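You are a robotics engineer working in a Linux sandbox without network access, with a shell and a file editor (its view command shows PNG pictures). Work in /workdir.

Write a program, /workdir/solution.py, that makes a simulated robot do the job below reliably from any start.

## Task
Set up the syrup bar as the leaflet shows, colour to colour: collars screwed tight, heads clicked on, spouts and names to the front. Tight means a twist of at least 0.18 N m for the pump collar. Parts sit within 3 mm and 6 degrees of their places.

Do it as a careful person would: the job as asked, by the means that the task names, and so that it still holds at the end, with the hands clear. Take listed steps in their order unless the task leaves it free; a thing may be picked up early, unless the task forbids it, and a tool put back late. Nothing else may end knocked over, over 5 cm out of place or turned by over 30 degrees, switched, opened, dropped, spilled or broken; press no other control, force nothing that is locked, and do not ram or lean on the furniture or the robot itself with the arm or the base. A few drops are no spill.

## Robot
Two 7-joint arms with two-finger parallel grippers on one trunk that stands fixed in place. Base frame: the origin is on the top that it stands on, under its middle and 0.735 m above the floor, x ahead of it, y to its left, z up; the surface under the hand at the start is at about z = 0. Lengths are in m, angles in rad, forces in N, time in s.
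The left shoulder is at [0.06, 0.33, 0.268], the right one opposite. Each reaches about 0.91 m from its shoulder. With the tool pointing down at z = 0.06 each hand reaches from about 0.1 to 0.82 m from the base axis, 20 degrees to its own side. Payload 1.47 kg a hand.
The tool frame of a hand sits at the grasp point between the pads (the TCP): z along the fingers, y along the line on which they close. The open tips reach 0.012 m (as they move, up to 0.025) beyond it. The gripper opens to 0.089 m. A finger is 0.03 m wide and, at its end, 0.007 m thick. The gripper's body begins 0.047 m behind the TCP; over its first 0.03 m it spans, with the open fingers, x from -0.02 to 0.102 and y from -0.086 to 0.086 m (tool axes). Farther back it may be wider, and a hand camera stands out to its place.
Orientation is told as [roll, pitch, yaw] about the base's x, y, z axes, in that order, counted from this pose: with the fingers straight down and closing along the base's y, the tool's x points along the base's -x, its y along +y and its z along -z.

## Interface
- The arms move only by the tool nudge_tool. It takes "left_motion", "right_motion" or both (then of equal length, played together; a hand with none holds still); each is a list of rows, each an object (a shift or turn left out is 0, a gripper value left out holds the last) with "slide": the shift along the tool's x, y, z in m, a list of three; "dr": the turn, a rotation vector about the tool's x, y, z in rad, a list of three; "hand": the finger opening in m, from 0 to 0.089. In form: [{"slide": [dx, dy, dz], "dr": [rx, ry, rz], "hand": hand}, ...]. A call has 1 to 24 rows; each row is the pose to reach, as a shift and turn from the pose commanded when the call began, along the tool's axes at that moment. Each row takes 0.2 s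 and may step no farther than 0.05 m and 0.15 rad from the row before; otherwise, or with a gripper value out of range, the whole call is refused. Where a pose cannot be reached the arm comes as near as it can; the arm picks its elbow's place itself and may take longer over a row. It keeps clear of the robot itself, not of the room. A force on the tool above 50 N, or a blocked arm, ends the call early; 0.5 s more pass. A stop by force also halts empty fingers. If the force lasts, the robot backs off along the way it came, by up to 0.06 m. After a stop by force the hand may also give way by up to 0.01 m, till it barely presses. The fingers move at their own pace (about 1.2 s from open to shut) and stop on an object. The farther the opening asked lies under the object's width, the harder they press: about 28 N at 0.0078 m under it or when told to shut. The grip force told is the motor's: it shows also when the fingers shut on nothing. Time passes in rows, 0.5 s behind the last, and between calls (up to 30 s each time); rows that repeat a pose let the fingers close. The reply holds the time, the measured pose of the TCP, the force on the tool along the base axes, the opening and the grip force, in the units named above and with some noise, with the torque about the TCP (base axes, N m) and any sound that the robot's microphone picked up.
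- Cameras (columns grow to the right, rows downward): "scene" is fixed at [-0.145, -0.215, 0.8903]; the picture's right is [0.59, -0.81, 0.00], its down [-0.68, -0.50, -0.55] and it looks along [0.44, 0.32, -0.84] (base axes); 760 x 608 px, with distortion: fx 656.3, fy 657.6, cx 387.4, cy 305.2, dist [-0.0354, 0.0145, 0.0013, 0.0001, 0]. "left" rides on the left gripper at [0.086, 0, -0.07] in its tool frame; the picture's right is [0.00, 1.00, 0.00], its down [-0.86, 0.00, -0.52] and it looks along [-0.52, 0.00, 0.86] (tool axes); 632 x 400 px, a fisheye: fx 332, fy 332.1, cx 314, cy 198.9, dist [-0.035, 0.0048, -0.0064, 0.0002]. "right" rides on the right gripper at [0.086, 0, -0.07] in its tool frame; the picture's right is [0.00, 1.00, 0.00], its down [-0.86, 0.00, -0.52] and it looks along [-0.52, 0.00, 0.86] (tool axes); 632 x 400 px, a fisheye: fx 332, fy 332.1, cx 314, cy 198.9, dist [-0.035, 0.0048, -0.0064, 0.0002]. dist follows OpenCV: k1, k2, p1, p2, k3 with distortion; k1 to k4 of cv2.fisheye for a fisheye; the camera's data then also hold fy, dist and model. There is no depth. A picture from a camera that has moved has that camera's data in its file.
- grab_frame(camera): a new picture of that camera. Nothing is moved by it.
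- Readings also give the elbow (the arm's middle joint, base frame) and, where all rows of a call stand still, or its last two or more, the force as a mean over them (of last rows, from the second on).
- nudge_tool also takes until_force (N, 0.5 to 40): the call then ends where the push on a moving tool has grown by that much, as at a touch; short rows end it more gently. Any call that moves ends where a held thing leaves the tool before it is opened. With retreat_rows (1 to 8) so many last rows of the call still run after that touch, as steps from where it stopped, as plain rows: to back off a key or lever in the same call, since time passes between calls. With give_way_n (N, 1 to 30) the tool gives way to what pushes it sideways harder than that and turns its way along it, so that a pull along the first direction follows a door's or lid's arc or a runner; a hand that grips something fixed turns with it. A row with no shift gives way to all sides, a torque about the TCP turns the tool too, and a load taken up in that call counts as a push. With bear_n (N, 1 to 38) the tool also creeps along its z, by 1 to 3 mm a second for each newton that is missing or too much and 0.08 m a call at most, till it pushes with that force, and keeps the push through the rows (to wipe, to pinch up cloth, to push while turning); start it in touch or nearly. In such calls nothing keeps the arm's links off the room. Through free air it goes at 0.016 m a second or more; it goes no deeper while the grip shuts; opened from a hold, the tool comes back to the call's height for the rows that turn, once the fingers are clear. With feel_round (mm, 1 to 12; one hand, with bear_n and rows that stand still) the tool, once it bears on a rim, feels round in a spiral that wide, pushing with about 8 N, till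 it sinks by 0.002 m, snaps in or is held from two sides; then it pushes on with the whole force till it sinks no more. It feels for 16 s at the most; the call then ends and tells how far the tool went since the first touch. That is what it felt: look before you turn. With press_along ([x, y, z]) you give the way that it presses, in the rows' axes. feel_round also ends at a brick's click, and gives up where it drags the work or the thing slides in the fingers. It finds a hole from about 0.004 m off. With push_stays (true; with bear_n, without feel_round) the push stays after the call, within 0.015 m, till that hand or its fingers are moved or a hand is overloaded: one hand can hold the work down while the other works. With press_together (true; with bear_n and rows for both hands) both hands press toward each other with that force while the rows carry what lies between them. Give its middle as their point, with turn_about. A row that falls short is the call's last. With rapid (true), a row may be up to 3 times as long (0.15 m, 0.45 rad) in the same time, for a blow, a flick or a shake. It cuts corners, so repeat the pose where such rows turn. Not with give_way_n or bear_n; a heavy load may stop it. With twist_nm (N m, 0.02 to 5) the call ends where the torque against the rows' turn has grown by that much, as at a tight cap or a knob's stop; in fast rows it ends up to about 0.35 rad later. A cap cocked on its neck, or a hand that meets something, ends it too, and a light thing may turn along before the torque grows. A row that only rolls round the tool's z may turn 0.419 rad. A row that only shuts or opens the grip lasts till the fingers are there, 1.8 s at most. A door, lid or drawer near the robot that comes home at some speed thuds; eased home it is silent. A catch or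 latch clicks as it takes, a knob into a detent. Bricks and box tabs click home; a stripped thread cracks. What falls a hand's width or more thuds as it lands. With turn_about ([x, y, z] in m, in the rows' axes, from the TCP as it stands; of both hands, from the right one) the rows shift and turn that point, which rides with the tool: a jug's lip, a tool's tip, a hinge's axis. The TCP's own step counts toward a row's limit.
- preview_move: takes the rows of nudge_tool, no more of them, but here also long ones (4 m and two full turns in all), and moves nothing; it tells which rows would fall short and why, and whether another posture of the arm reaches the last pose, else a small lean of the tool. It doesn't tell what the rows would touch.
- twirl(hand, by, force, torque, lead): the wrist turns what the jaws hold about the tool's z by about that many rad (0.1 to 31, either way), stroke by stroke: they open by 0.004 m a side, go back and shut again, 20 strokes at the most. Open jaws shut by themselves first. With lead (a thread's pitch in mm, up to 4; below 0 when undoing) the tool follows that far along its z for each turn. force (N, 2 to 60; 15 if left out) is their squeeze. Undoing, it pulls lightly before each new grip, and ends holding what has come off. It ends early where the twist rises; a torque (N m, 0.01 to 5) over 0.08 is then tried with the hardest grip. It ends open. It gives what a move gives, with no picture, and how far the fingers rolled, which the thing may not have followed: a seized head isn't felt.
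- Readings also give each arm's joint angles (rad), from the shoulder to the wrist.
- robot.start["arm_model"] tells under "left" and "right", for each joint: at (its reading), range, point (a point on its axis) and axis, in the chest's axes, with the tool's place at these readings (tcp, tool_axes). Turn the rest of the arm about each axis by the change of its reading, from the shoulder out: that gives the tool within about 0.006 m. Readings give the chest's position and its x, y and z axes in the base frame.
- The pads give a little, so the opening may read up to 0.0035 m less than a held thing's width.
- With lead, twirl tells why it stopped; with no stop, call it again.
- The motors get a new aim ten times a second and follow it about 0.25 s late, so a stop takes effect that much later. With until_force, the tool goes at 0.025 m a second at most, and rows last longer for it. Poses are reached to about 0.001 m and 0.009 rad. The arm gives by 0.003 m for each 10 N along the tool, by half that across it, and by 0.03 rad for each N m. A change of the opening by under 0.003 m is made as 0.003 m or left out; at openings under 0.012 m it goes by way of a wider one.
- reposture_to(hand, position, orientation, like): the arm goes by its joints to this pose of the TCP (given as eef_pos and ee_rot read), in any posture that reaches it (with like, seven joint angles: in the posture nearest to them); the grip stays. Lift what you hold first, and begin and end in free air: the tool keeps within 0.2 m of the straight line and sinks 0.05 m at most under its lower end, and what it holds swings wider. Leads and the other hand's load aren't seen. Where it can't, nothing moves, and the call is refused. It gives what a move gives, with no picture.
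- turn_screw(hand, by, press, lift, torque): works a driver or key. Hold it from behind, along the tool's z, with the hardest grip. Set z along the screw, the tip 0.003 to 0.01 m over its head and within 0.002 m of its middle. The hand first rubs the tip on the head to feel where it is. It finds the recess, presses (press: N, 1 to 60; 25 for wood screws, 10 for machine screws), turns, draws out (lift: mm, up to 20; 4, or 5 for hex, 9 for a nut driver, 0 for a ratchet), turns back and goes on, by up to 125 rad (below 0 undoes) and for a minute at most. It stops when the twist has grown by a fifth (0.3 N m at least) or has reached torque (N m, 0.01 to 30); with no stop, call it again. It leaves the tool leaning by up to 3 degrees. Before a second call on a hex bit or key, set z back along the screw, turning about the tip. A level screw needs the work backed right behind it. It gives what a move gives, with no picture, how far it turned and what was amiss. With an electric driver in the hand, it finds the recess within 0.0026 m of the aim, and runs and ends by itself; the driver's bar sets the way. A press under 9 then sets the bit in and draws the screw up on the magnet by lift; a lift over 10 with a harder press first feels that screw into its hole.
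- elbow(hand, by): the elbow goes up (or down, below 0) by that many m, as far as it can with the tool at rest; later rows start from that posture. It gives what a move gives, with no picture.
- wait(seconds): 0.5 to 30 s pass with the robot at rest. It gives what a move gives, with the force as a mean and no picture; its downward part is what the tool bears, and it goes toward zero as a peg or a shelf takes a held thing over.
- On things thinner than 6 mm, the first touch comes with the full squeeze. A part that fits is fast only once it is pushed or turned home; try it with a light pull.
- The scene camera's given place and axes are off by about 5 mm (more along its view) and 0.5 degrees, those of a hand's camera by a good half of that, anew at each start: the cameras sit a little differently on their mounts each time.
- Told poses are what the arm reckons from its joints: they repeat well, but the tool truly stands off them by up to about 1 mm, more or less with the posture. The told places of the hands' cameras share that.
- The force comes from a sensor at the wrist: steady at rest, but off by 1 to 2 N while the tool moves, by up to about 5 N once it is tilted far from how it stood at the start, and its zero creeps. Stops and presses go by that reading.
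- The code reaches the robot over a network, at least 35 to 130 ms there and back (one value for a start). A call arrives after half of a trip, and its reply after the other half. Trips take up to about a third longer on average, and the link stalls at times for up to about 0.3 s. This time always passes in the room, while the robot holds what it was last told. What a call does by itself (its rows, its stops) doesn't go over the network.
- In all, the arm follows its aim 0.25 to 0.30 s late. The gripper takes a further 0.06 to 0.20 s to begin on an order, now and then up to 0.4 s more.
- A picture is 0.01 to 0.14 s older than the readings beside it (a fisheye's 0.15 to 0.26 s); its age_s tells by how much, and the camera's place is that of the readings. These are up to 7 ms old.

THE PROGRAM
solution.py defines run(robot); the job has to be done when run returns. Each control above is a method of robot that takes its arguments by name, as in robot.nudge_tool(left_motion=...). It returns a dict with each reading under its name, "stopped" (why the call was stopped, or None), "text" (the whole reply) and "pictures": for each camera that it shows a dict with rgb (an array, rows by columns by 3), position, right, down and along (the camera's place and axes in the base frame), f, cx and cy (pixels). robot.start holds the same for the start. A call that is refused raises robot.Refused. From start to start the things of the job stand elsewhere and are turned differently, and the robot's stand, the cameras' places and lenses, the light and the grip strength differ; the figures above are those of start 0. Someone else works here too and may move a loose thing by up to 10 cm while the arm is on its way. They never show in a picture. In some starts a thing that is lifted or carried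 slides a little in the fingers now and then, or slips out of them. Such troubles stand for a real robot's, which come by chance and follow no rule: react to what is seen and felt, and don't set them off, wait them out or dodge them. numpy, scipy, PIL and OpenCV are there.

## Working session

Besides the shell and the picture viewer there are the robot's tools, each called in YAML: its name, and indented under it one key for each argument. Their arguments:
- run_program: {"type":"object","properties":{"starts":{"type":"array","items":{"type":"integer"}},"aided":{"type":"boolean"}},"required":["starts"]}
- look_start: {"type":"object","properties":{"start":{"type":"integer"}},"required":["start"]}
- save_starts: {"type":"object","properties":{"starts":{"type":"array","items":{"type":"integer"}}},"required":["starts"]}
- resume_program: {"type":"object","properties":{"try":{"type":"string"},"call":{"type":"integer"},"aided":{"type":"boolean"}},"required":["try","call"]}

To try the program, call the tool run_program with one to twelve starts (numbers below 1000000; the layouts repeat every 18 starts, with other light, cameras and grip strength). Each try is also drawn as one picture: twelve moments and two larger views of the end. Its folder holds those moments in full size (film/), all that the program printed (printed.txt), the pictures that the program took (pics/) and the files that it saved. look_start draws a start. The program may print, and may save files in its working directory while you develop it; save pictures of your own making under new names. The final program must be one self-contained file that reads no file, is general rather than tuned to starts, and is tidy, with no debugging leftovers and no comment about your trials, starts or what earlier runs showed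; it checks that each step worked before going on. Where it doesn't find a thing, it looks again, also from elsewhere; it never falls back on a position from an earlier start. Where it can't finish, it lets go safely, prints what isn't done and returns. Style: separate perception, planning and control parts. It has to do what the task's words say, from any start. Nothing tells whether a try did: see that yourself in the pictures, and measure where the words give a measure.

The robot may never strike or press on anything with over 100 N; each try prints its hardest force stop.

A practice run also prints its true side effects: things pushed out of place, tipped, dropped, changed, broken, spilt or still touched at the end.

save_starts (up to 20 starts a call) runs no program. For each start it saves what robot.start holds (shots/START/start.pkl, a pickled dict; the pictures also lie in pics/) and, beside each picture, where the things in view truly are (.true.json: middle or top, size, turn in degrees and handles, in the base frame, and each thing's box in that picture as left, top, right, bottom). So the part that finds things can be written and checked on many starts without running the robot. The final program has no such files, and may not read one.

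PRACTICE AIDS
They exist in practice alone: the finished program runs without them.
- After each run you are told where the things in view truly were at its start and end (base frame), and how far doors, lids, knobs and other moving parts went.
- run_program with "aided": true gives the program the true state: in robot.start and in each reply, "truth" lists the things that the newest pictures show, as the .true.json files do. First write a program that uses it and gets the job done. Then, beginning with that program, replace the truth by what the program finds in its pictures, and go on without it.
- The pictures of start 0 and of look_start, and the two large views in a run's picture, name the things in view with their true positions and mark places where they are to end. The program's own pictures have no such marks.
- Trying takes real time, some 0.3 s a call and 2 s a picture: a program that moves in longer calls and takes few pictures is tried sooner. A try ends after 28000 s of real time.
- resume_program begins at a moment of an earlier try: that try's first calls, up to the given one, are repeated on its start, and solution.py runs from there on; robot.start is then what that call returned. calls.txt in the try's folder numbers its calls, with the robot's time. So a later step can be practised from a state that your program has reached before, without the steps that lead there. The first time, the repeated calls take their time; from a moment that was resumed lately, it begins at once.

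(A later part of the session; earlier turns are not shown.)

run_program:
  starts: [126,127,128,130,131,133,135,136,137,138,140,142]
  aided: true

```text
start 126: the program ran to its end; ended at 1358 s after 729 calls; force stops 0; side effects: none; picture: runs/019_start126/film.png
truly, at the start (base frame, m): syrup caddy middle [0.276, 0.207, 0.02], turned 170.0 degrees; yellow syrup bottle middle [0.182, 0.338, 0.061], turned 73.0 degrees; yellow syrup pump middle [0.493, 0.362, 0.088], turned -88.0 degrees; yellow name card middle [0.436, -0.086, 0.028], turned -86.0 degrees; red syrup bottle middle [0.255, 0.513, 0.061], turned 59.0 degrees; red syrup pump middle [0.489, 0.486, 0.088], turned -88.0 degrees; red name card middle [0.441, -0.166, 0.028], turned -86.0 degrees; green syrup bottle middle [0.32, 0.335, 0.061], turned 160.0 degrees; green syrup pump middle [0.491, 0.424, 0.088], turned -88.0 degrees; green name card middle [0.431, -0.006, 0.028], turned -86.0 degrees; pump collar middle [0.238, 0.072, 0.009], turned -92.0 degrees; yellow pump head middle [0.338, -0.161, 0.012], turned -68.0 degrees; pump collar middle [0.173, -0.076, 0.009], turned 101.0 degrees; red pump head middle [0.354, 0.066, 0.012], turned 37.0 degrees; pump collar middle [0.205, -0.183, 0.009], turned -81.0 degrees; green pump head middle [0.314, -0.033, 0.012], turned -76.0 degrees
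truly, at the end (base frame, m): syrup caddy middle [0.305, 0.207, 0.02], turned 172.0 degrees; yellow syrup bottle middle [0.382, 0.177, 0.075], turned 83.0 degrees; yellow syrup pump middle [0.381, 0.177, 0.104], turned -127.0 degrees; yellow name card middle [0.39, 0.231, 0.047], turned 172.0 degrees; red syrup bottle middle [0.303, 0.189, 0.075], turned -7.0 degrees; red syrup pump middle [0.303, 0.188, 0.104], turned -152.0 degrees; red name card middle [0.311, 0.243, 0.047], turned 171.0 degrees; green syrup bottle middle [0.224, 0.201, 0.075], turned 173.0 degrees; green syrup pump middle [0.224, 0.201, 0.104], turned -64.0 degrees; green name card middle [0.232, 0.256, 0.047], turned 170.0 degrees; pump collar middle [0.303, 0.189, 0.132], turned -77.0 degrees; yellow pump head middle [0.384, 0.193, 0.18], turned 172.0 degrees; pump collar middle [0.382, 0.177, 0.132], turned 113.0 degrees; red pump head middle [0.305, 0.204, 0.18], turned 172.0 degrees; pump collar middle [0.224, 0.201, 0.132], turned -154.0 degrees; green pump head middle [0.226, 0.216, 0.18], turned 172.0 degrees
Trouble: the right hand did not get through: out of reach
Trouble: the green bottle seems to have slipped in the fingers
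Trouble: the green bottle seems to have slipped in the fingers
Trouble: the red card does not go in
The syrup bar is set up.
done 15 pictures 163 cpu 85

start 127: the program ran to its end; ended at 1147 s after 571 calls; force stops 0; side effects: none; picture: runs/019_start127/film.png
truly, at the start (base frame, m): syrup caddy middle [0.326, 0.101, 0.02], turned -90.0 degrees; yellow syrup bottle middle [0.203, 0.105, 0.061], turned 69.0 degrees; yellow syrup pump middle [0.436, 0.286, 0.088], turned -93.0 degrees; yellow name card middle [0.448, -0.2, 0.028], turned -88.0 degrees; red syrup bottle middle [0.302, 0.54, 0.061], turned -64.0 degrees; red syrup pump middle [0.442, 0.409, 0.088], turned -93.0 degrees; red name card middle [0.451, -0.28, 0.028], turned -88.0 degrees; green syrup bottle middle [0.174, 0.267, 0.061], turned -148.0 degrees; green syrup pump middle [0.439, 0.348, 0.088], turned -93.0 degrees; green name card middle [0.445, -0.12, 0.028], turned -88.0 degrees; pump collar middle [0.136, -0.044, 0.009], turned 57.0 degrees; yellow pump head middle [0.238, -0.156, 0.012], turned -43.0 degrees; pump collar middle [0.127, -0.144, 0.009], turned -92.0 degrees; red pump head middle [0.215, -0.086, 0.012], turned -115.0 degrees; pump collar middle [0.145, -0.246, 0.009], turned -105.0 degrees; green pump head middle [0.362, -0.191, 0.012], turned -81.0 degrees
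truly, at the end (base frame, m): syrup caddy middle [0.326, 0.101, 0.02], turned -90.0 degrees; yellow syrup bottle middle [0.345, 0.181, 0.075], turned 0.0 degrees; yellow syrup pump middle [0.345, 0.181, 0.104], turned -123.0 degrees; yellow name card middle [0.29, 0.182, 0.047], turned -90.0 degrees; red syrup bottle middle [0.345, 0.1, 0.075], turned -89.0 degrees; red syrup pump middle [0.345, 0.1, 0.104], turned -125.0 degrees; red name card middle [0.288, 0.102, 0.047], turned -90.0 degrees; green syrup bottle middle [0.345, 0.022, 0.075], turned 1.0 degrees; green syrup pump middle [0.345, 0.022, 0.104], turned -126.0 degrees; green name card middle [0.288, 0.021, 0.047], turned -90.0 degrees; pump collar middle [0.345, 0.181, 0.132], turned 81.0 degrees; yellow pump head middle [0.329, 0.181, 0.18], turned -91.0 degrees; pump collar middle [0.345, 0.1, 0.132], turned -39.0 degrees; red pump head middle [0.329, 0.101, 0.18], turned -91.0 degrees; pump collar middle [0.345, 0.022, 0.132], turned 179.0 degrees; green pump head middle [0.329, 0.022, 0.18], turned -89.0 degrees
Trouble: the green pump seems to have slipped in the fingers
The syrup bar is set up.
done 15 pictures 115 cpu 72

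start 128: the program ran to its end; ended at 1361 s after 748 calls; force stops 1, the hardest at 50 N; side effects: none; picture: runs/019_start128/film.png
truly, at the start (base frame, m): syrup caddy middle [0.338, 0.053, 0.02], turned -177.0 degrees; yellow syrup bottle middle [0.155, 0.143, 0.061], turned 3.0 degrees; yellow syrup pump middle [0.293, 0.206, 0.088], turned -57.0 degrees; yellow name card middle [0.465, -0.197, 0.028], turned -91.0 degrees; red syrup bottle middle [0.273, 0.535, 0.061], turned -171.0 degrees; red syrup pump middle [0.225, 0.31, 0.088], turned -57.0 degrees; red name card middle [0.463, -0.277, 0.028], turned -91.0 degrees; green syrup bottle middle [0.142, 0.018, 0.061], turned -22.0 degrees; green syrup pump middle [0.259, 0.258, 0.088], turned -57.0 degrees; green name card middle [0.467, -0.117, 0.028], turned -91.0 degrees; pump collar middle [0.169, -0.054, 0.009], turned -76.0 degrees; yellow pump head middle [0.345, -0.265, 0.012], turned 36.0 degrees; pump collar middle [0.239, -0.087, 0.009], turned -91.0 degrees; red pump head middle [0.315, -0.061, 0.012], turned -85.0 degrees; pump collar middle [0.164, -0.158, 0.009], turned -84.0 degrees; green pump head middle [0.316, -0.183, 0.012], turned -82.0 degrees
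truly, at the end (base frame, m): syrup caddy middle [0.338, 0.053, 0.02], turned -177.0 degrees; yellow syrup bottle middle [0.419, 0.039, 0.075], turned -89.0 degrees; yellow syrup pump middle [0.419, 0.04, 0.104], turned -52.0 degrees; yellow name card middle [0.417, 0.097, 0.047], turned -177.0 degrees; red syrup bottle middle [0.34, 0.035, 0.075], turned 93.0 degrees; red syrup pump middle [0.341, 0.034, 0.104], turned -24.0 degrees; red name card middle [0.336, 0.092, 0.047], turned -177.0 degrees; green syrup bottle middle [0.26, 0.032, 0.075], turned 4.0 degrees; green syrup pump middle [0.26, 0.032, 0.104], turned -24.0 degrees; green name card middle [0.256, 0.088, 0.047], turned -177.0 degrees; pump collar middle [0.34, 0.035, 0.132], turned -86.0 degrees; yellow pump head middle [0.418, 0.056, 0.18], turned -177.0 degrees; pump collar middle [0.26, 0.032, 0.132], turned -65.0 degrees; red pump head middle [0.34, 0.05, 0.18], turned -176.0 degrees; pump collar middle [0.419, 0.039, 0.132], turned -38.0 degrees; green pump head middle [0.259, 0.048, 0.181], turned -178.0 degrees
Trouble: the yellow pump seems to have slipped in the fingers
Trouble: the green pump seems to have slipped in the fingers
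Trouble: the red pump seems to have slipped in the fingers
Trouble: the red pump seems to have slipped in the fingers
Trouble: not where it was: green collar
Trouble: the spout of the red head is not to the front
Trouble: the red head did not click
Trouble: the spout of the yellow head is not to the front
The syrup bar is set up.
done 15 pictures 152 cpu 86

start 130: the program ran to its end; ended at 1237 s after 655 calls; force stops 1, the hardest at 66 N; side effects: none; picture: runs/019_start130/film.png
truly, at the start (base frame, m): syrup caddy middle [0.285, 0.177, 0.02], turned -132.0 degrees; yellow syrup bottle middle [0.422, 0.602, 0.061], turned 156.0 degrees; yellow syrup pump middle [0.408, 0.351, 0.088], turned -88.0 degrees; yellow name card middle [0.447, -0.113, 0.028], turned -104.0 degrees; red syrup bottle middle [0.619, 0.404, 0.061], turned -95.0 degrees; red syrup pump middle [0.404, 0.475, 0.088], turned -88.0 degrees; red name card middle [0.427, -0.19, 0.028], turned -104.0 degrees; green syrup bottle middle [0.189, 0.397, 0.061], turned -146.0 degrees; green syrup pump middle [0.406, 0.413, 0.088], turned -88.0 degrees; green name card middle [0.467, -0.035, 0.028], turned -104.0 degrees; pump collar middle [0.244, -0.021, 0.009], turned 81.0 degrees; yellow pump head middle [0.301, -0.203, 0.012], turned -92.0 degrees; pump collar middle [0.163, -0.042, 0.009], turned 33.0 degrees; red pump head middle [0.315, -0.035, 0.012], turned -98.0 degrees; pump collar middle [0.18, -0.113, 0.009], turned -60.0 degrees; green pump head middle [0.348, -0.12, 0.012], turned -60.0 degrees
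truly, at the end (base frame, m): syrup caddy middle [0.294, 0.155, 0.02], turned -131.0 degrees; yellow syrup bottle middle [0.361, 0.203, 0.075], turned 49.0 degrees; yellow syrup pump middle [0.361, 0.203, 0.104], turned -96.0 degrees; yellow name card middle [0.319, 0.24, 0.047], turned -131.0 degrees; red syrup bottle middle [0.309, 0.143, 0.075], turned -132.0 degrees; red syrup pump middle [0.308, 0.143, 0.104], turned -157.0 degrees; red name card middle [0.267, 0.18, 0.047], turned -131.0 degrees; green syrup bottle middle [0.255, 0.083, 0.075], turned 47.0 degrees; green syrup pump middle [0.254, 0.082, 0.104], turned -120.0 degrees; green name card middle [0.214, 0.119, 0.047], turned -131.0 degrees; pump collar middle [0.255, 0.083, 0.132], turned 81.0 degrees; yellow pump head middle [0.349, 0.213, 0.18], turned -131.0 degrees; pump collar middle [0.361, 0.203, 0.132], turned 98.0 degrees; red pump head middle [0.296, 0.153, 0.18], turned -131.0 degrees; pump collar middle [0.309, 0.143, 0.132], turned -49.0 degrees; green pump head middle [0.243, 0.093, 0.18], turned -132.0 degrees
Trouble: the left hand did not get through: out of reach
Trouble: the yellow pump seems to have slipped in the fingers
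Trouble: the spout of the red head is not to the front
Trouble: the green head did not click
Trouble: the right hand did not get through: stopped in row 5 (right hand): the held thing left the tool; the commanded pose is now the measured one
Trouble: the green card seems to have slipped in the fingers
The syrup bar is set up.
done 15 pictures 133 cpu 81

start 131: the program ran to its end; ended at 1087 s after 658 calls; force stops 0; side effects: none; picture: runs/019_start131/film.png
truly, at the start (base frame, m): syrup caddy middle [0.262, 0.148, 0.02], turned 169.0 degrees; yellow syrup bottle middle [0.266, 0.473, 0.061], turned -173.0 degrees; yellow syrup pump middle [0.401, 0.292, 0.088], turned -64.0 degrees; yellow name card middle [0.474, -0.219, 0.028], turned -111.0 degrees; red syrup bottle middle [0.383, 0.509, 0.061], turned 25.0 degrees; red syrup pump middle [0.348, 0.404, 0.088], turned -64.0 degrees; red name card middle [0.445, -0.293, 0.028], turned -111.0 degrees; green syrup bottle middle [0.163, -0.051, 0.061], turned -8.0 degrees; green syrup pump middle [0.375, 0.348, 0.088], turned -64.0 degrees; green name card middle [0.503, -0.144, 0.028], turned -111.0 degrees; pump collar middle [0.312, -0.097, 0.009], turned -99.0 degrees; yellow pump head middle [0.284, -0.236, 0.012], turned -80.0 degrees; pump collar middle [0.172, -0.143, 0.009], turned -40.0 degrees; red pump head middle [0.382, -0.011, 0.012], turned 177.0 degrees; pump collar middle [0.17, -0.221, 0.009], turned -125.0 degrees; green pump head middle [0.292, -0.165, 0.012], turned -94.0 degrees
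truly, at the end (base frame, m): syrup caddy middle [0.246, 0.122, 0.02], turned 170.0 degrees; yellow syrup bottle middle [0.322, 0.09, 0.075], turned 170.0 degrees; yellow syrup pump middle [0.321, 0.09, 0.104], turned -107.0 degrees; yellow name card middle [0.474, -0.219, 0.028], turned -111.0 degrees; red syrup bottle middle [0.243, 0.104, 0.075], turned -10.0 degrees; red syrup pump middle [0.26, 0.434, 0.01], turned -110.0 degrees; red name card middle [0.445, -0.293, 0.028], turned -111.0 degrees; green syrup bottle middle [0.163, 0.118, 0.075], turned -10.0 degrees; green syrup pump middle [0.163, 0.118, 0.104], turned -135.0 degrees; green name card middle [0.503, -0.144, 0.028], turned -111.0 degrees; pump collar middle [0.312, -0.097, 0.009], turned -99.0 degrees; yellow pump head middle [0.284, -0.236, 0.012], turned -80.0 degrees; pump collar middle [0.172, -0.143, 0.009], turned -40.0 degrees; red pump head middle [0.382, -0.011, 0.012], turned 177.0 degrees; pump collar middle [0.17, -0.221, 0.009], turned -125.0 degrees; green pump head middle [0.292, -0.165, 0.012], turned -94.0 degrees
Trouble: the yellow bottle seems to have slipped in the fingers
Trouble: the yellow pump seems to have slipped in the fingers
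Trouble: the red pump has left the fingers
Trouble: out of sight or reach: red pump
Trouble: out of sight or reach: red pump
Trouble: the left arm was stopped: stopped (left hand): the held thing left the tool; the commanded pose is now the measured one
Trouble: out of sight or reach: red pump
Trouble: out of sight or reach: red pump
Trouble: out of sight or reach: red pump
Trouble: out of sight or reach: red pump
Trouble: out of sight or reach: red pump
Trouble: out of sight or reach: red pump
Trouble: out of sight or reach: red pump
Trouble: out of sight or reach: red pump
Giving up: the next part could not be fitted
Not done: red pump, yellow collar, red collar, green collar, yellow head, red head, green head, yellow card, red card, green card
done 5 pictures 174 cpu 145

start 133: the program ran to its end; ended at 1377 s after 768 calls; force stops 1, the hardest at 50 N; side effects: none; picture: runs/019_start133/film.png
truly, at the start (base frame, m): syrup caddy middle [0.232, 0.178, 0.02], turned -172.0 degrees; yellow syrup bottle middle [0.068, 0.465, 0.061], turned 132.0 degrees; yellow syrup pump middle [0.403, 0.315, 0.088], turned -94.0 degrees; yellow name card middle [0.395, -0.065, 0.028], turned -91.0 degrees; red syrup bottle middle [0.277, 0.338, 0.061], turned -45.0 degrees; red syrup pump middle [0.412, 0.439, 0.088], turned -94.0 degrees; red name card middle [0.395, -0.145, 0.028], turned -91.0 degrees; green syrup bottle middle [0.348, 0.609, 0.061], turned -79.0 degrees; green syrup pump middle [0.408, 0.377, 0.088], turned -94.0 degrees; green name card middle [0.396, 0.015, 0.028], turned -91.0 degrees; pump collar middle [0.213, 0.052, 0.009], turned -113.0 degrees; yellow pump head middle [0.178, -0.181, 0.012], turned -89.0 degrees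; pump collar middle [0.205, -0.044, 0.009], turned -80.0 degrees; red pump head middle [0.307, 0.013, 0.012], turned -107.0 degrees; pump collar middle [0.133, -0.044, 0.009], turned -79.0 degrees; green pump head middle [0.317, -0.125, 0.012], turned -108.0 degrees
truly, at the end (base frame, m): syrup caddy middle [0.279, 0.191, 0.02], turned 168.0 degrees; yellow syrup bottle middle [0.354, 0.157, 0.075], turned 81.0 degrees; yellow syrup pump middle [0.353, 0.157, 0.104], turned -135.0 degrees; yellow name card middle [0.395, -0.065, 0.028], turned -91.0 degrees; red syrup bottle middle [0.275, 0.173, 0.075], turned -100.0 degrees; red syrup pump middle [0.275, 0.172, 0.104], turned -162.0 degrees; red name card middle [0.287, 0.228, 0.047], turned 169.0 degrees; green syrup bottle middle [0.197, 0.189, 0.075], turned 171.0 degrees; green syrup pump middle [0.197, 0.189, 0.104], turned 167.0 degrees; green name card middle [0.396, 0.015, 0.028], turned -91.0 degrees; pump collar middle [0.197, 0.189, 0.132], turned -12.0 degrees; yellow pump head middle [0.357, 0.173, 0.18], turned 168.0 degrees; pump collar middle [0.275, 0.173, 0.132], turned -72.0 degrees; red pump head middle [0.278, 0.188, 0.18], turned 170.0 degrees; pump collar middle [0.354, 0.157, 0.132], turned -63.0 degrees; green pump head middle [0.2, 0.205, 0.179], turned 170.0 degrees
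Trouble: the right hand did not get through: out of reach
Trouble: the right hand did not get through: out of reach
Trouble: the green head did not click
Trouble: the spout of the yellow head is not to the front
Trouble: out of sight or reach: yellow card, green card
Trouble: out of sight or reach: yellow card, green card
Trouble: out of sight or reach: yellow card, green card
Trouble: out of sight or reach: yellow card, green card
Trouble: out of sight or reach: yellow card, green card
Trouble: out of sight or reach: yellow card, green card
Trouble: out of sight or reach: yellow card, green card
Trouble: out of sight or reach: yellow card, green card
Trouble: out of sight or reach: yellow card, green card
Trouble: out of sight or reach: yellow card, green card
Trouble: out of sight or reach: yellow card, green card
Trouble: out of sight or reach: yellow card, green card
Giving up: out of sight or reach: yellow card, green card
Not done: yellow card, green card
done 13 pictures 163 cpu 102

start 135: the program ran to its end; ended at 1286 s after 655 calls; force stops 0; side effects: none; picture: runs/019_start135/film.png
truly, at the start (base frame, m): syrup caddy middle [0.167, 0.083, 0.02], turned 105.0 degrees; yellow syrup bottle middle [0.397, 0.005, 0.061], turned -120.0 degrees; yellow syrup pump middle [0.451, 0.224, 0.088], turned -89.0 degrees; yellow name card middle [0.443, -0.165, 0.028], turned -93.0 degrees; red syrup bottle middle [0.348, 0.092, 0.061], turned 30.0 degrees; red syrup pump middle [0.448, 0.348, 0.088], turned -89.0 degrees; red name card middle [0.439, -0.245, 0.028], turned -93.0 degrees; green syrup bottle middle [0.296, 0.557, 0.061], turned -105.0 degrees; green syrup pump middle [0.449, 0.286, 0.088], turned -89.0 degrees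; green name card middle [0.447, -0.085, 0.028], turned -93.0 degrees; pump collar middle [0.304, -0.018, 0.009], turned -103.0 degrees; yellow pump head middle [0.285, -0.232, 0.012], turned -102.0 degrees; pump collar middle [0.182, -0.16, 0.009], turned -97.0 degrees; red pump head middle [0.225, -0.088, 0.012], turned -88.0 degrees; pump collar middle [0.193, -0.261, 0.009], turned 167.0 degrees; green pump head middle [0.31, -0.082, 0.012], turned -99.0 degrees
truly, at the end (base frame, m): syrup caddy middle [0.167, 0.083, 0.02], turned 105.0 degrees; yellow syrup bottle middle [0.172, 0.002, 0.075], turned -164.0 degrees; yellow syrup pump middle [0.172, 0.002, 0.104], turned -163.0 degrees; yellow name card middle [0.225, 0.015, 0.047], turned 105.0 degrees; red syrup bottle middle [0.15, 0.078, 0.075], turned 13.0 degrees; red syrup pump middle [0.15, 0.079, 0.104], turned -164.0 degrees; red name card middle [0.205, 0.092, 0.047], turned 105.0 degrees; green syrup bottle middle [0.129, 0.155, 0.075], turned -167.0 degrees; green syrup pump middle [0.129, 0.156, 0.104], turned -89.0 degrees; green name card middle [0.183, 0.169, 0.047], turned 105.0 degrees; pump collar middle [0.172, 0.002, 0.132], turned -94.0 degrees; yellow pump head middle [0.187, 0.006, 0.18], turned 105.0 degrees; pump collar middle [0.15, 0.078, 0.132], turned -95.0 degrees; red pump head middle [0.165, 0.083, 0.18], turned 105.0 degrees; pump collar middle [0.129, 0.155, 0.132], turned 63.0 degrees; green pump head middle [0.145, 0.16, 0.181], turned 105.0 degrees
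Trouble: the spout of the red head is not to the front
Trouble: the spout of the green head is not to the front
The syrup bar is set up.
done 15 pictures 128 cpu 76

start 136: the program ran to its end; ended at 1274 s after 702 calls; force stops 0; side effects: none; picture: runs/019_start136/film.png
truly, at the start (base frame, m): syrup caddy middle [0.328, 0.317, 0.02], turned 180.0 degrees; yellow syrup bottle middle [0.162, 0.457, 0.061], turned -175.0 degrees; yellow syrup pump middle [0.349, 0.431, 0.088], turned -99.0 degrees; yellow name card middle [0.467, -0.092, 0.028], turned -89.0 degrees; red syrup bottle middle [0.172, 0.629, 0.061], turned -72.0 degrees; red syrup pump middle [0.368, 0.553, 0.088], turned -99.0 degrees; red name card middle [0.469, -0.172, 0.028], turned -89.0 degrees; green syrup bottle middle [0.434, 0.134, 0.061], turned 50.0 degrees; green syrup pump middle [0.359, 0.492, 0.088], turned -99.0 degrees; green name card middle [0.466, -0.012, 0.028], turned -89.0 degrees; pump collar middle [0.162, 0.162, 0.009], turned -55.0 degrees; yellow pump head middle [0.272, -0.061, 0.012], turned 12.0 degrees; pump collar middle [0.236, 0.054, 0.009], turned -92.0 degrees; red pump head middle [0.348, 0.081, 0.012], turned -79.0 degrees; pump collar middle [0.181, -0.048, 0.009], turned -70.0 degrees; green pump head middle [0.346, 0.016, 0.012], turned -77.0 degrees
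truly, at the end (base frame, m): syrup caddy middle [0.328, 0.317, 0.02], turned 180.0 degrees; yellow syrup bottle middle [0.408, 0.298, 0.075], turned 90.0 degrees; yellow syrup pump middle [0.409, 0.297, 0.104], turned -129.0 degrees; yellow name card middle [0.409, 0.354, 0.047], turned 179.0 degrees; red syrup bottle middle [0.327, 0.299, 0.075], turned -179.0 degrees; red syrup pump middle [0.328, 0.298, 0.104], turned -129.0 degrees; red name card middle [0.329, 0.354, 0.047], turned 180.0 degrees; green syrup bottle middle [0.248, 0.299, 0.075], turned 0.0 degrees; green syrup pump middle [0.248, 0.299, 0.104], turned -156.0 degrees; green name card middle [0.247, 0.356, 0.047], turned 179.0 degrees; pump collar middle [0.327, 0.299, 0.132], turned -4.0 degrees; yellow pump head middle [0.409, 0.313, 0.18], turned 179.0 degrees; pump collar middle [0.248, 0.299, 0.132], turned -40.0 degrees; red pump head middle [0.328, 0.314, 0.18], turned -180.0 degrees; pump collar middle [0.408, 0.298, 0.132], turned -25.0 degrees; green pump head middle [0.248, 0.315, 0.18], turned -179.0 degrees
Trouble: the yellow card does not go in
The syrup bar is set up.
done 15 pictures 158 cpu 79

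start 137: the program ran to its end; ended at 1227 s after 618 calls; force stops 0; side effects: none; picture: runs/019_start137/film.png
truly, at the start (base frame, m): syrup caddy middle [0.293, 0.17, 0.02], turned 172.0 degrees; yellow syrup bottle middle [0.205, 0.355, 0.061], turned 58.0 degrees; yellow syrup pump middle [0.375, 0.333, 0.088], turned -83.0 degrees; yellow name card middle [0.437, -0.081, 0.028], turned -77.0 degrees; red syrup bottle middle [0.461, 0.46, 0.061], turned 98.0 degrees; red syrup pump middle [0.361, 0.456, 0.088], turned -83.0 degrees; red name card middle [0.454, -0.159, 0.028], turned -77.0 degrees; green syrup bottle middle [0.149, 0.543, 0.061], turned -122.0 degrees; green syrup pump middle [0.368, 0.394, 0.088], turned -83.0 degrees; green name card middle [0.419, -0.003, 0.028], turned -77.0 degrees; pump collar middle [0.256, 0.031, 0.009], turned 63.0 degrees; yellow pump head middle [0.337, -0.213, 0.012], turned -54.0 degrees; pump collar middle [0.14, -0.056, 0.009], turned -124.0 degrees; red pump head middle [0.27, -0.051, 0.012], turned -133.0 degrees; pump collar middle [0.229, -0.199, 0.009], turned -80.0 degrees; green pump head middle [0.354, -0.083, 0.012], turned -113.0 degrees
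truly, at the end (base frame, m): syrup caddy middle [0.292, 0.141, 0.02], turned 174.0 degrees; yellow syrup bottle middle [0.37, 0.114, 0.075], turned 84.0 degrees; yellow syrup pump middle [0.37, 0.114, 0.104], turned -119.0 degrees; yellow name card middle [0.376, 0.17, 0.047], turned 174.0 degrees; red syrup bottle middle [0.29, 0.122, 0.075], turned 84.0 degrees; red syrup pump middle [0.29, 0.122, 0.104], turned -146.0 degrees; red name card middle [0.295, 0.179, 0.047], turned 174.0 degrees; green syrup bottle middle [0.21, 0.131, 0.075], turned 176.0 degrees; green syrup pump middle [0.21, 0.131, 0.104], turned -145.0 degrees; green name card middle [0.216, 0.187, 0.047], turned 174.0 degrees; pump collar middle [0.21, 0.131, 0.132], turned 44.0 degrees; yellow pump head middle [0.372, 0.13, 0.18], turned 173.0 degrees; pump collar middle [0.37, 0.114, 0.132], turned -106.0 degrees; red pump head middle [0.291, 0.138, 0.18], turned 175.0 degrees; pump collar middle [0.29, 0.122, 0.132], turned -66.0 degrees; green pump head middle [0.211, 0.147, 0.18], turned 174.0 degrees
Trouble: the yellow pump seems to have slipped in the fingers
The syrup bar is set up.
done 15 pictures 127 cpu 84

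start 138: the program ran to its end; ended at 426 s after 254 calls; force stops 0; side effects: none; picture: runs/019_start138/film.png
truly, at the start (base frame, m): syrup caddy middle [0.322, 0.123, 0.02], turned -79.0 degrees; yellow syrup bottle middle [0.138, 0.088, 0.061], turned -113.0 degrees; yellow syrup pump middle [0.341, 0.36, 0.088], turned -101.0 degrees; yellow name card middle [0.389, -0.143, 0.028], turned -93.0 degrees; red syrup bottle middle [0.111, 0.198, 0.061], turned -52.0 degrees; red syrup pump middle [0.364, 0.482, 0.088], turned -101.0 degrees; red name card middle [0.385, -0.223, 0.028], turned -93.0 degrees; green syrup bottle middle [0.227, 0.312, 0.061], turned 49.0 degrees; green syrup pump middle [0.352, 0.421, 0.088], turned -101.0 degrees; green name card middle [0.394, -0.064, 0.028], turned -93.0 degrees; pump collar middle [0.192, -0.032, 0.009], turned -109.0 degrees; yellow pump head middle [0.184, -0.118, 0.012], turned -90.0 degrees; pump collar middle [0.084, -0.064, 0.009], turned -84.0 degrees; red pump head middle [0.265, -0.079, 0.012], turned -42.0 degrees; pump collar middle [0.073, -0.131, 0.009], turned -52.0 degrees; green pump head middle [0.261, -0.177, 0.012], turned -111.0 degrees
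truly, at the end (base frame, m): syrup caddy middle [0.322, 0.123, 0.02], turned -79.0 degrees; yellow syrup bottle middle [0.325, 0.204, 0.075], turned 10.0 degrees; yellow syrup pump middle [0.341, 0.36, 0.088], turned -101.0 degrees; yellow name card middle [0.389, -0.143, 0.028], turned -93.0 degrees; red syrup bottle middle [0.111, 0.198, 0.061], turned -52.0 degrees; red syrup pump middle [0.364, 0.482, 0.088], turned -101.0 degrees; red name card middle [0.385, -0.223, 0.028], turned -93.0 degrees; green syrup bottle middle [0.355, 0.047, 0.075], turned 11.0 degrees; green syrup pump middle [0.352, 0.421, 0.088], turned -101.0 degrees; green name card middle [0.394, -0.064, 0.028], turned -93.0 degrees; pump collar middle [0.192, -0.032, 0.009], turned -109.0 degrees; yellow pump head middle [0.184, -0.118, 0.012], turned -90.0 degrees; pump collar middle [0.084, -0.064, 0.009], turned -84.0 degrees; red pump head middle [0.265, -0.079, 0.012], turned -42.0 degrees; pump collar middle [0.073, -0.131, 0.009], turned -52.0 degrees; green pump head middle [0.261, -0.177, 0.012], turned -111.0 degrees
Trouble: the right hand did not get through: out of reach
Trouble: the right hand did not get through: out of reach
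Trouble: the right hand did not get through: out of reach
Trouble: the right hand did not get through: out of reach
Trouble: the right hand did not get through: out of reach
Trouble: the right hand did not get through: out of reach
Trouble: the right hand did not get through: out of reach
Trouble: the right hand did not get through: out of reach
Trouble: the right hand did not get through: out of reach
Trouble: the right hand did not get through: out of reach
Trouble: the right hand did not get through: out of reach
Trouble: the right hand did not get through: out of reach
Trouble: the right hand did not get through: out of reach
Trouble: the right hand did not get through: out of reach
Trouble: the right hand did not get through: out of reach
Trouble: the right hand did not get through: out of reach
Giving up: the right hand did not get through: out of reach
Not done: red bottle, yellow pump, red pump, green pump, yellow collar, red collar, green collar, yellow head, red head, green head, yellow card, red card, green card
done 2 pictures 42 cpu 58

start 140: the program ran to its end; ended at 1199 s after 660 calls; force stops 0; side effects: none; picture: runs/019_start140/film.png
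truly, at the start (base frame, m): syrup caddy middle [0.313, 0.18, 0.02], turned 126.0 degrees; yellow syrup bottle middle [0.223, 0.363, 0.061], turned -1.0 degrees; yellow syrup pump middle [0.368, 0.392, 0.088], turned -85.0 degrees; yellow name card middle [0.421, -0.127, 0.028], turned -87.0 degrees; red syrup bottle middle [0.119, 0.173, 0.061], turned -153.0 degrees; red syrup pump middle [0.357, 0.515, 0.088], turned -85.0 degrees; red name card middle [0.425, -0.207, 0.028], turned -87.0 degrees; green syrup bottle middle [0.271, 0.586, 0.061], turned 128.0 degrees; green syrup pump middle [0.362, 0.454, 0.088], turned -85.0 degrees; green name card middle [0.418, -0.047, 0.028], turned -87.0 degrees; pump collar middle [0.118, 0.09, 0.009], turned -101.0 degrees; yellow pump head middle [0.348, -0.164, 0.012], turned 127.0 degrees; pump collar middle [0.203, -0.091, 0.009], turned -75.0 degrees; red pump head middle [0.181, -0.012, 0.012], turned -170.0 degrees; pump collar middle [0.271, -0.208, 0.009], turned -118.0 degrees; green pump head middle [0.276, -0.059, 0.012], turned -67.0 degrees
truly, at the end (base frame, m): syrup caddy middle [0.305, 0.16, 0.02], turned 121.0 degrees; yellow syrup bottle middle [0.33, 0.083, 0.075], turned -58.0 degrees; yellow syrup pump middle [0.331, 0.083, 0.104], turned -112.0 degrees; yellow name card middle [0.421, -0.127, 0.028], turned -87.0 degrees; red syrup bottle middle [0.289, 0.151, 0.075], turned -59.0 degrees; red syrup pump middle [0.289, 0.151, 0.104], turned -142.0 degrees; red name card middle [0.336, 0.178, 0.047], turned 121.0 degrees; green syrup bottle middle [0.249, 0.219, 0.075], turned 30.0 degrees; green syrup pump middle [0.249, 0.219, 0.104], turned -118.0 degrees; green name card middle [0.297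, 0.248, 0.047], turned 121.0 degrees; pump collar middle [0.33, 0.083, 0.132], turned -115.0 degrees; yellow pump head middle [0.344, 0.091, 0.18], turned 121.0 degrees; pump collar middle [0.289, 0.151, 0.132], turned -33.0 degrees; red pump head middle [0.303, 0.159, 0.18], turned 121.0 degrees; pump collar middle [0.249, 0.219, 0.132], turned -39.0 degrees; green pump head middle [0.262, 0.227, 0.18], turned 121.0 degrees
Trouble: the yellow pump seems to have slipped in the fingers
Trouble: the yellow pump seems to have slipped in the fingers
Trouble: out of sight or reach: yellow card
Trouble: out of sight or reach: yellow card
Trouble: out of sight or reach: yellow card
Trouble: out of sight or reach: yellow card
Trouble: out of sight or reach: yellow card
Trouble: out of sight or reach: yellow card
Trouble: out of sight or reach: yellow card
Trouble: out of sight or reach: yellow card
Trouble: out of sight or reach: yellow card
Trouble: out of sight or reach: yellow card
Trouble: out of sight or reach: yellow card
Trouble: out of sight or reach: yellow card
Giving up: the next part could not be fitted
Not done: yellow card
done 14 pictures 139 cpu 86

start 142: the program ran to its end; ended at 1148 s after 584 calls; force stops 0; side effects: none; picture: runs/019_start142/film.png
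truly, at the start (base frame, m): syrup caddy middle [0.347, 0.163, 0.02], turned -88.0 degrees; yellow syrup bottle middle [0.318, 0.468, 0.061], turned -37.0 degrees; yellow syrup pump middle [0.429, 0.349, 0.088], turned -120.0 degrees; yellow name card middle [0.428, -0.124, 0.028], turned -103.0 degrees; red syrup bottle middle [0.233, 0.477, 0.061], turned -43.0 degrees; red syrup pump middle [0.491, 0.456, 0.088], turned -120.0 degrees; red name card middle [0.41, -0.202, 0.028], turned -103.0 degrees; green syrup bottle middle [0.205, 0.201, 0.061], turned -159.0 degrees; green syrup pump middle [0.46, 0.402, 0.088], turned -120.0 degrees; green name card middle [0.445, -0.046, 0.028], turned -103.0 degrees; pump collar middle [0.163, 0.014, 0.009], turned -69.0 degrees; yellow pump head middle [0.293, -0.159, 0.012], turned -75.0 degrees; pump collar middle [0.17, -0.052, 0.009], turned -10.0 degrees; red pump head middle [0.331, -0.031, 0.012], turned -115.0 degrees; pump collar middle [0.214, -0.192, 0.009], turned -121.0 degrees; green pump head middle [0.235, -0.073, 0.012], turned -119.0 degrees
truly, at the end (base frame, m): syrup caddy middle [0.347, 0.163, 0.02], turned -88.0 degrees; yellow syrup bottle middle [0.363, 0.244, 0.075], turned -87.0 degrees; yellow syrup pump middle [0.362, 0.244, 0.104], turned -147.0 degrees; yellow name card middle [0.308, 0.243, 0.047], turned -88.0 degrees; red syrup bottle middle [0.365, 0.164, 0.075], turned -177.0 degrees; red syrup pump middle [0.365, 0.163, 0.104], turned -142.0 degrees; red name card middle [0.309, 0.163, 0.047], turned -88.0 degrees; green syrup bottle middle [0.367, 0.083, 0.075], turned -178.0 degrees; green syrup pump middle [0.367, 0.083, 0.104], turned -152.0 degrees; green name card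 middle [0.312, 0.082, 0.047], turned -88.0 degrees; pump collar middle [0.367, 0.083, 0.132], turned -53.0 degrees; yellow pump head middle [0.346, 0.244, 0.181], turned -91.0 degrees; pump collar middle [0.365, 0.164, 0.132], turned 11.0 degrees; red pump head middle [0.349, 0.163, 0.18], turned -91.0 degrees; pump collar middle [0.363, 0.244, 0.132], turned -90.0 degrees; green pump head middle [0.351, 0.084, 0.18], turned -91.0 degrees
Trouble: the green bottle seems to have slipped in the fingers
Trouble: the green pump seems to have slipped in the fingers
Trouble: the yellow pump seems to have slipped in the fingers
The syrup bar is set up.
done 15 pictures 124 cpu 73
```

```bash
cd /workdir; ls; ls runs | tail -30; wc -l src/*; cat lg
```

```text
base.py
build.py
cal.py
cam.py
dbg.py
dev.py
dv.py
e1.py
e10.py
e11.py
e12.py
e13.py
e14.py
e15.py
e16.py
e17.py
e2.py
e3.py
e4.py
e5.py
e6.py
e7.py
e8.py
e9.py
ed.py
exp1.py
ih.py
ih.sh
ih2.py
k0.py
kin.py
lg
mall.sh
mkroom.py
mock.py
mockx_jitter.py
mont.py
ov.py
pics
room.pkl
runs
shots
solution.py
spheres.py
src
src_018
st1.py
start0
sv.py
t1.py
t10.py
t11.py
t2.py
t3.py
t4.py
t5.py
t6.py
t7.py
t8.py
t9.py
truth.py
v
x.py
010_start16
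011_start16
012_start0
013_start2
014_start10
014_start13
014_start4
014_start7
015_start16
016_start16
017_start16
017_start3
018_start108
018_start109
018_start110
018_start114
018_start120
018_start121
019_start126
019_start127
019_start128
019_start130
019_start131
019_start133
019_start135
019_start136
019_start137
019_start138
019_start140
019_start142
  163 src/a_geometry.py
   95 src/b_shapes.py
  134 src/c_arm.py
  331 src/d_vision.py
  189 src/e_scene.py
  339 src/f_planning.py
  129 src/g_control.py
  287 src/h_hands.py
  182 src/i_job.py
 1849 total
#!/bin/bash
# lg RUN [from] [to] : condensed log
sed -n "${2:-1},${3:-9999}p" /workdir/runs/$1*/log.txt | sed 's/ q \[.*//; s/  */ /g; s/<run_path>.Trouble: //' | cut -c1-170
```

```bash
cd /workdir; cat src/i_job.py
```

```text
# ======================================================================================
# The job
# ======================================================================================

KINDS = tuple(SEAT_HEIGHTS)     # in the leaflet's order
PLACE_TOLERANCE, SPOUT_TOLERANCE = 0.003, np.radians(4)
MOST_TROUBLES = 40


class Job:
    """The leaflet's steps, each checked and tried again where it went wrong."""

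    def __init__(self, robot):
        self.scene = Scene()
        self.hands = Hands(robot, self.scene)
        self.done, self.clicked, self.troubles = set(), set(), 0

    def pending(self, kinds=KINDS):
        return [part for kind in kinds for part in self.scene.parts[kind].values()
                if part not in self.done or not self.scene.is_seated(part)]

    def persist(self, step, *arguments, tries=12):
        """Does a step, after each trouble anew; tells whether it was done."""
        for _ in range(tries):
            try:
                step(*arguments)
                DBG.snap(self)  #D
                return True
            except Trouble as trouble:
                print(f'Trouble: {trouble}')
                DBG.trouble(self)  #D
                self.troubles += 1
                if self.troubles > MOST_TROUBLES:
                    raise
            with contextlib.suppress(Trouble):
                self.hands.recover()
        return False

    def verify(self, part, view, proud=0.0):
        """Checks that the view shows a part in its place."""
        scene = self.scene
        believed = part.pose
        if not scene.refit([part], [view], ON_ITS_SEAT):
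            scene.lose(part)
            raise Trouble(f'the {part} is not seen in its place')
        error = inverse(raised(scene.seat(part), proud)) @ part.pose
        DBG.say(f'verify {(error[:3, 3] * 1000).round(1)} {np.degrees(wrap(yaw_of(error), np.pi / 2)):.1f}', part)  #D
        part.pose = pose_of(believed[:3, 3], part.pose[:3, :3])
        if part.kind == 'bottle':
            scene.refit([part], [view])
        if part.kind == 'head' and abs(yaw_of(error)) > SPOUT_TOLERANCE:
            raise Trouble(f'the spout of the {part} is not to the front')
        if length(error[:3, 3]) > PLACE_TOLERANCE + proud:
            raise Trouble(f'the {part} does not sit well')

    def fit_head(self, head, arm):
        """Lets go of a head on its stem, or else turns its spout to the front; then clicks it on."""
        scene, hands = self.scene, self.hands
        if arm:
            arm.release(head)
        else:
            goal = pose_of(head.pose[:3, 3], scene.seat(head)[:3, :3])
            transfer = plan_transfer(head, goal, scene.things, hands.now())
            if transfer is None:
                raise Trouble(f'no hand can turn the {head}')
            arm = hands.drag(transfer, goal)
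        if head not in self.clicked:
            self.verify(head, hands.look(arm), GRIPS['head'].proud)
            arm = hands.click(head)
            self.clicked.add(head)
        return arm

    def fetch(self, parts):
        """Picks up the handiest of the parts."""
        scene, hands = self.scene, self.hands
        transfers = [plan_transfer(part, scene.seat(part), scene.things, hands.now())
                     for part in parts if part.pose is not None]
        if not any(transfers):
            scene.lose(*parts)
            raise Trouble('out of sight or reach: ' + names(parts))
        transfer = min(filter(None, transfers), key=lambda transfer: transfer.price)
        self.done.discard(transfer.thing)
        self.clicked.discard(transfer.thing)
        return hands.pick(transfer)

    def advance(self, kinds):
        """Brings the next part to its place and fastens it."""
        scene, hands = self.scene, self.hands
        arm = hands.busy()
        if arm and arm.hold.misses >= (5 if arm.hold.part.kind in scene.stands else 2):
            hands.put_back(arm)
            arm = None
        hands.search()
        pending = self.pending(kinds)
        if not pending:
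            return
        parts = [part for part in pending if part.kind == pending[0].kind]
        if scene.caddy.pose is None or arm and arm.hold.part not in parts:
            if arm:
                hands.put_back(arm)
            raise Trouble('the work so far is not as it was')
        seated = [part for part in parts if scene.is_seated(part) and part.kind in ('collar', 'head')]
        if not arm and not seated:
            arm = self.fetch(parts)
        part = arm.hold.part if arm else seated[0]
        if arm:
            hands.put(arm)
        if part.kind == 'collar':
            arm = hands.tighten(part, arm)
        elif part.kind == 'head':
            arm = self.fit_head(part, arm)
        else:
            arm.release(part)
        self.verify(part, hands.look(arm))
        self.done.add(part)

    def assemble(self, kinds):
        while self.pending(kinds):
            if not self.persist(self.advance, kinds):
                raise Trouble('the next part could not be fitted')

    def shift(self, thing, plan):
        """Slides the caddy or the rack as plan(things, postures) says, if it says so."""
        self.hands.search()
        slide = thing.pose is not None and plan(self.scene, self.hands.now())
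        if slide:
            self.hands.drag(*slide)
            if thing is self.scene.caddy:
                self.scene.lose(thing)

    def look_over(self):
        """Looks at the whole bar; what is amiss becomes pending again."""
        scene, views = self.scene, []
        x, y, _ = carry(scene.caddy.pose, (0, -0.04, 0))
        for turn, side in itertools.product((0, 0.6, -0.6, 1.4, -1.4, np.pi), SIDES):
            views = views or self.hands.look_from(side, x, y, 0.29, yaw_of(scene.caddy.pose) - np.pi / 2 + turn)
        for view in views:
            scene.lose(*scene.gone([part for part in self.done if part.pose is not None], view))
            for head in filter(scene.is_seated, scene.parts['head'].values()):
                scene.refit([head], [view])
                if abs(yaw_of(inverse(scene.caddy.pose) @ head.pose)) > 1.2 * SPOUT_TOLERANCE:
                    self.done.discard(head)

    def work(self):
        scene = self.scene
        DBG.resume(self)  #D
        self.persist(self.hands.survey, tries=3)
        self.persist(self.shift, scene.caddy, plan_caddy_slide, tries=4)
        self.assemble(KINDS[:-1])
        rack_home = scene.rack.pose
        self.persist(self.shift, scene.rack, plan_rack_slide, tries=3)
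        try:
            self.assemble(KINDS)
            self.persist(self.look_over, tries=2)
            self.assemble(KINDS)
        finally:
            self.let_go()
            if not self.persist(self.shift, scene.rack, functools.partial(plan_rack_return, rack_home), tries=3):
                print('Not done: the rack is not back in its place')

    def let_go(self):
        """Ends with the hands empty and clear of everything."""
        for _ in range(3):
            with contextlib.suppress(Trouble):
                self.hands.recover()
                if not self.hands.busy():
                    return
                self.hands.put_back(self.hands.busy())


def run(robot):
    job = Job(robot)
    DBG.job = job  #D
    try:
        job.work()
    except Trouble as trouble:
        print(f'Giving up: {trouble}')
    job.let_go()
    print('Not done: ' + names(job.pending()) if job.pending() else 'The syrup bar is set up.')
    DBG.end()  #D
```

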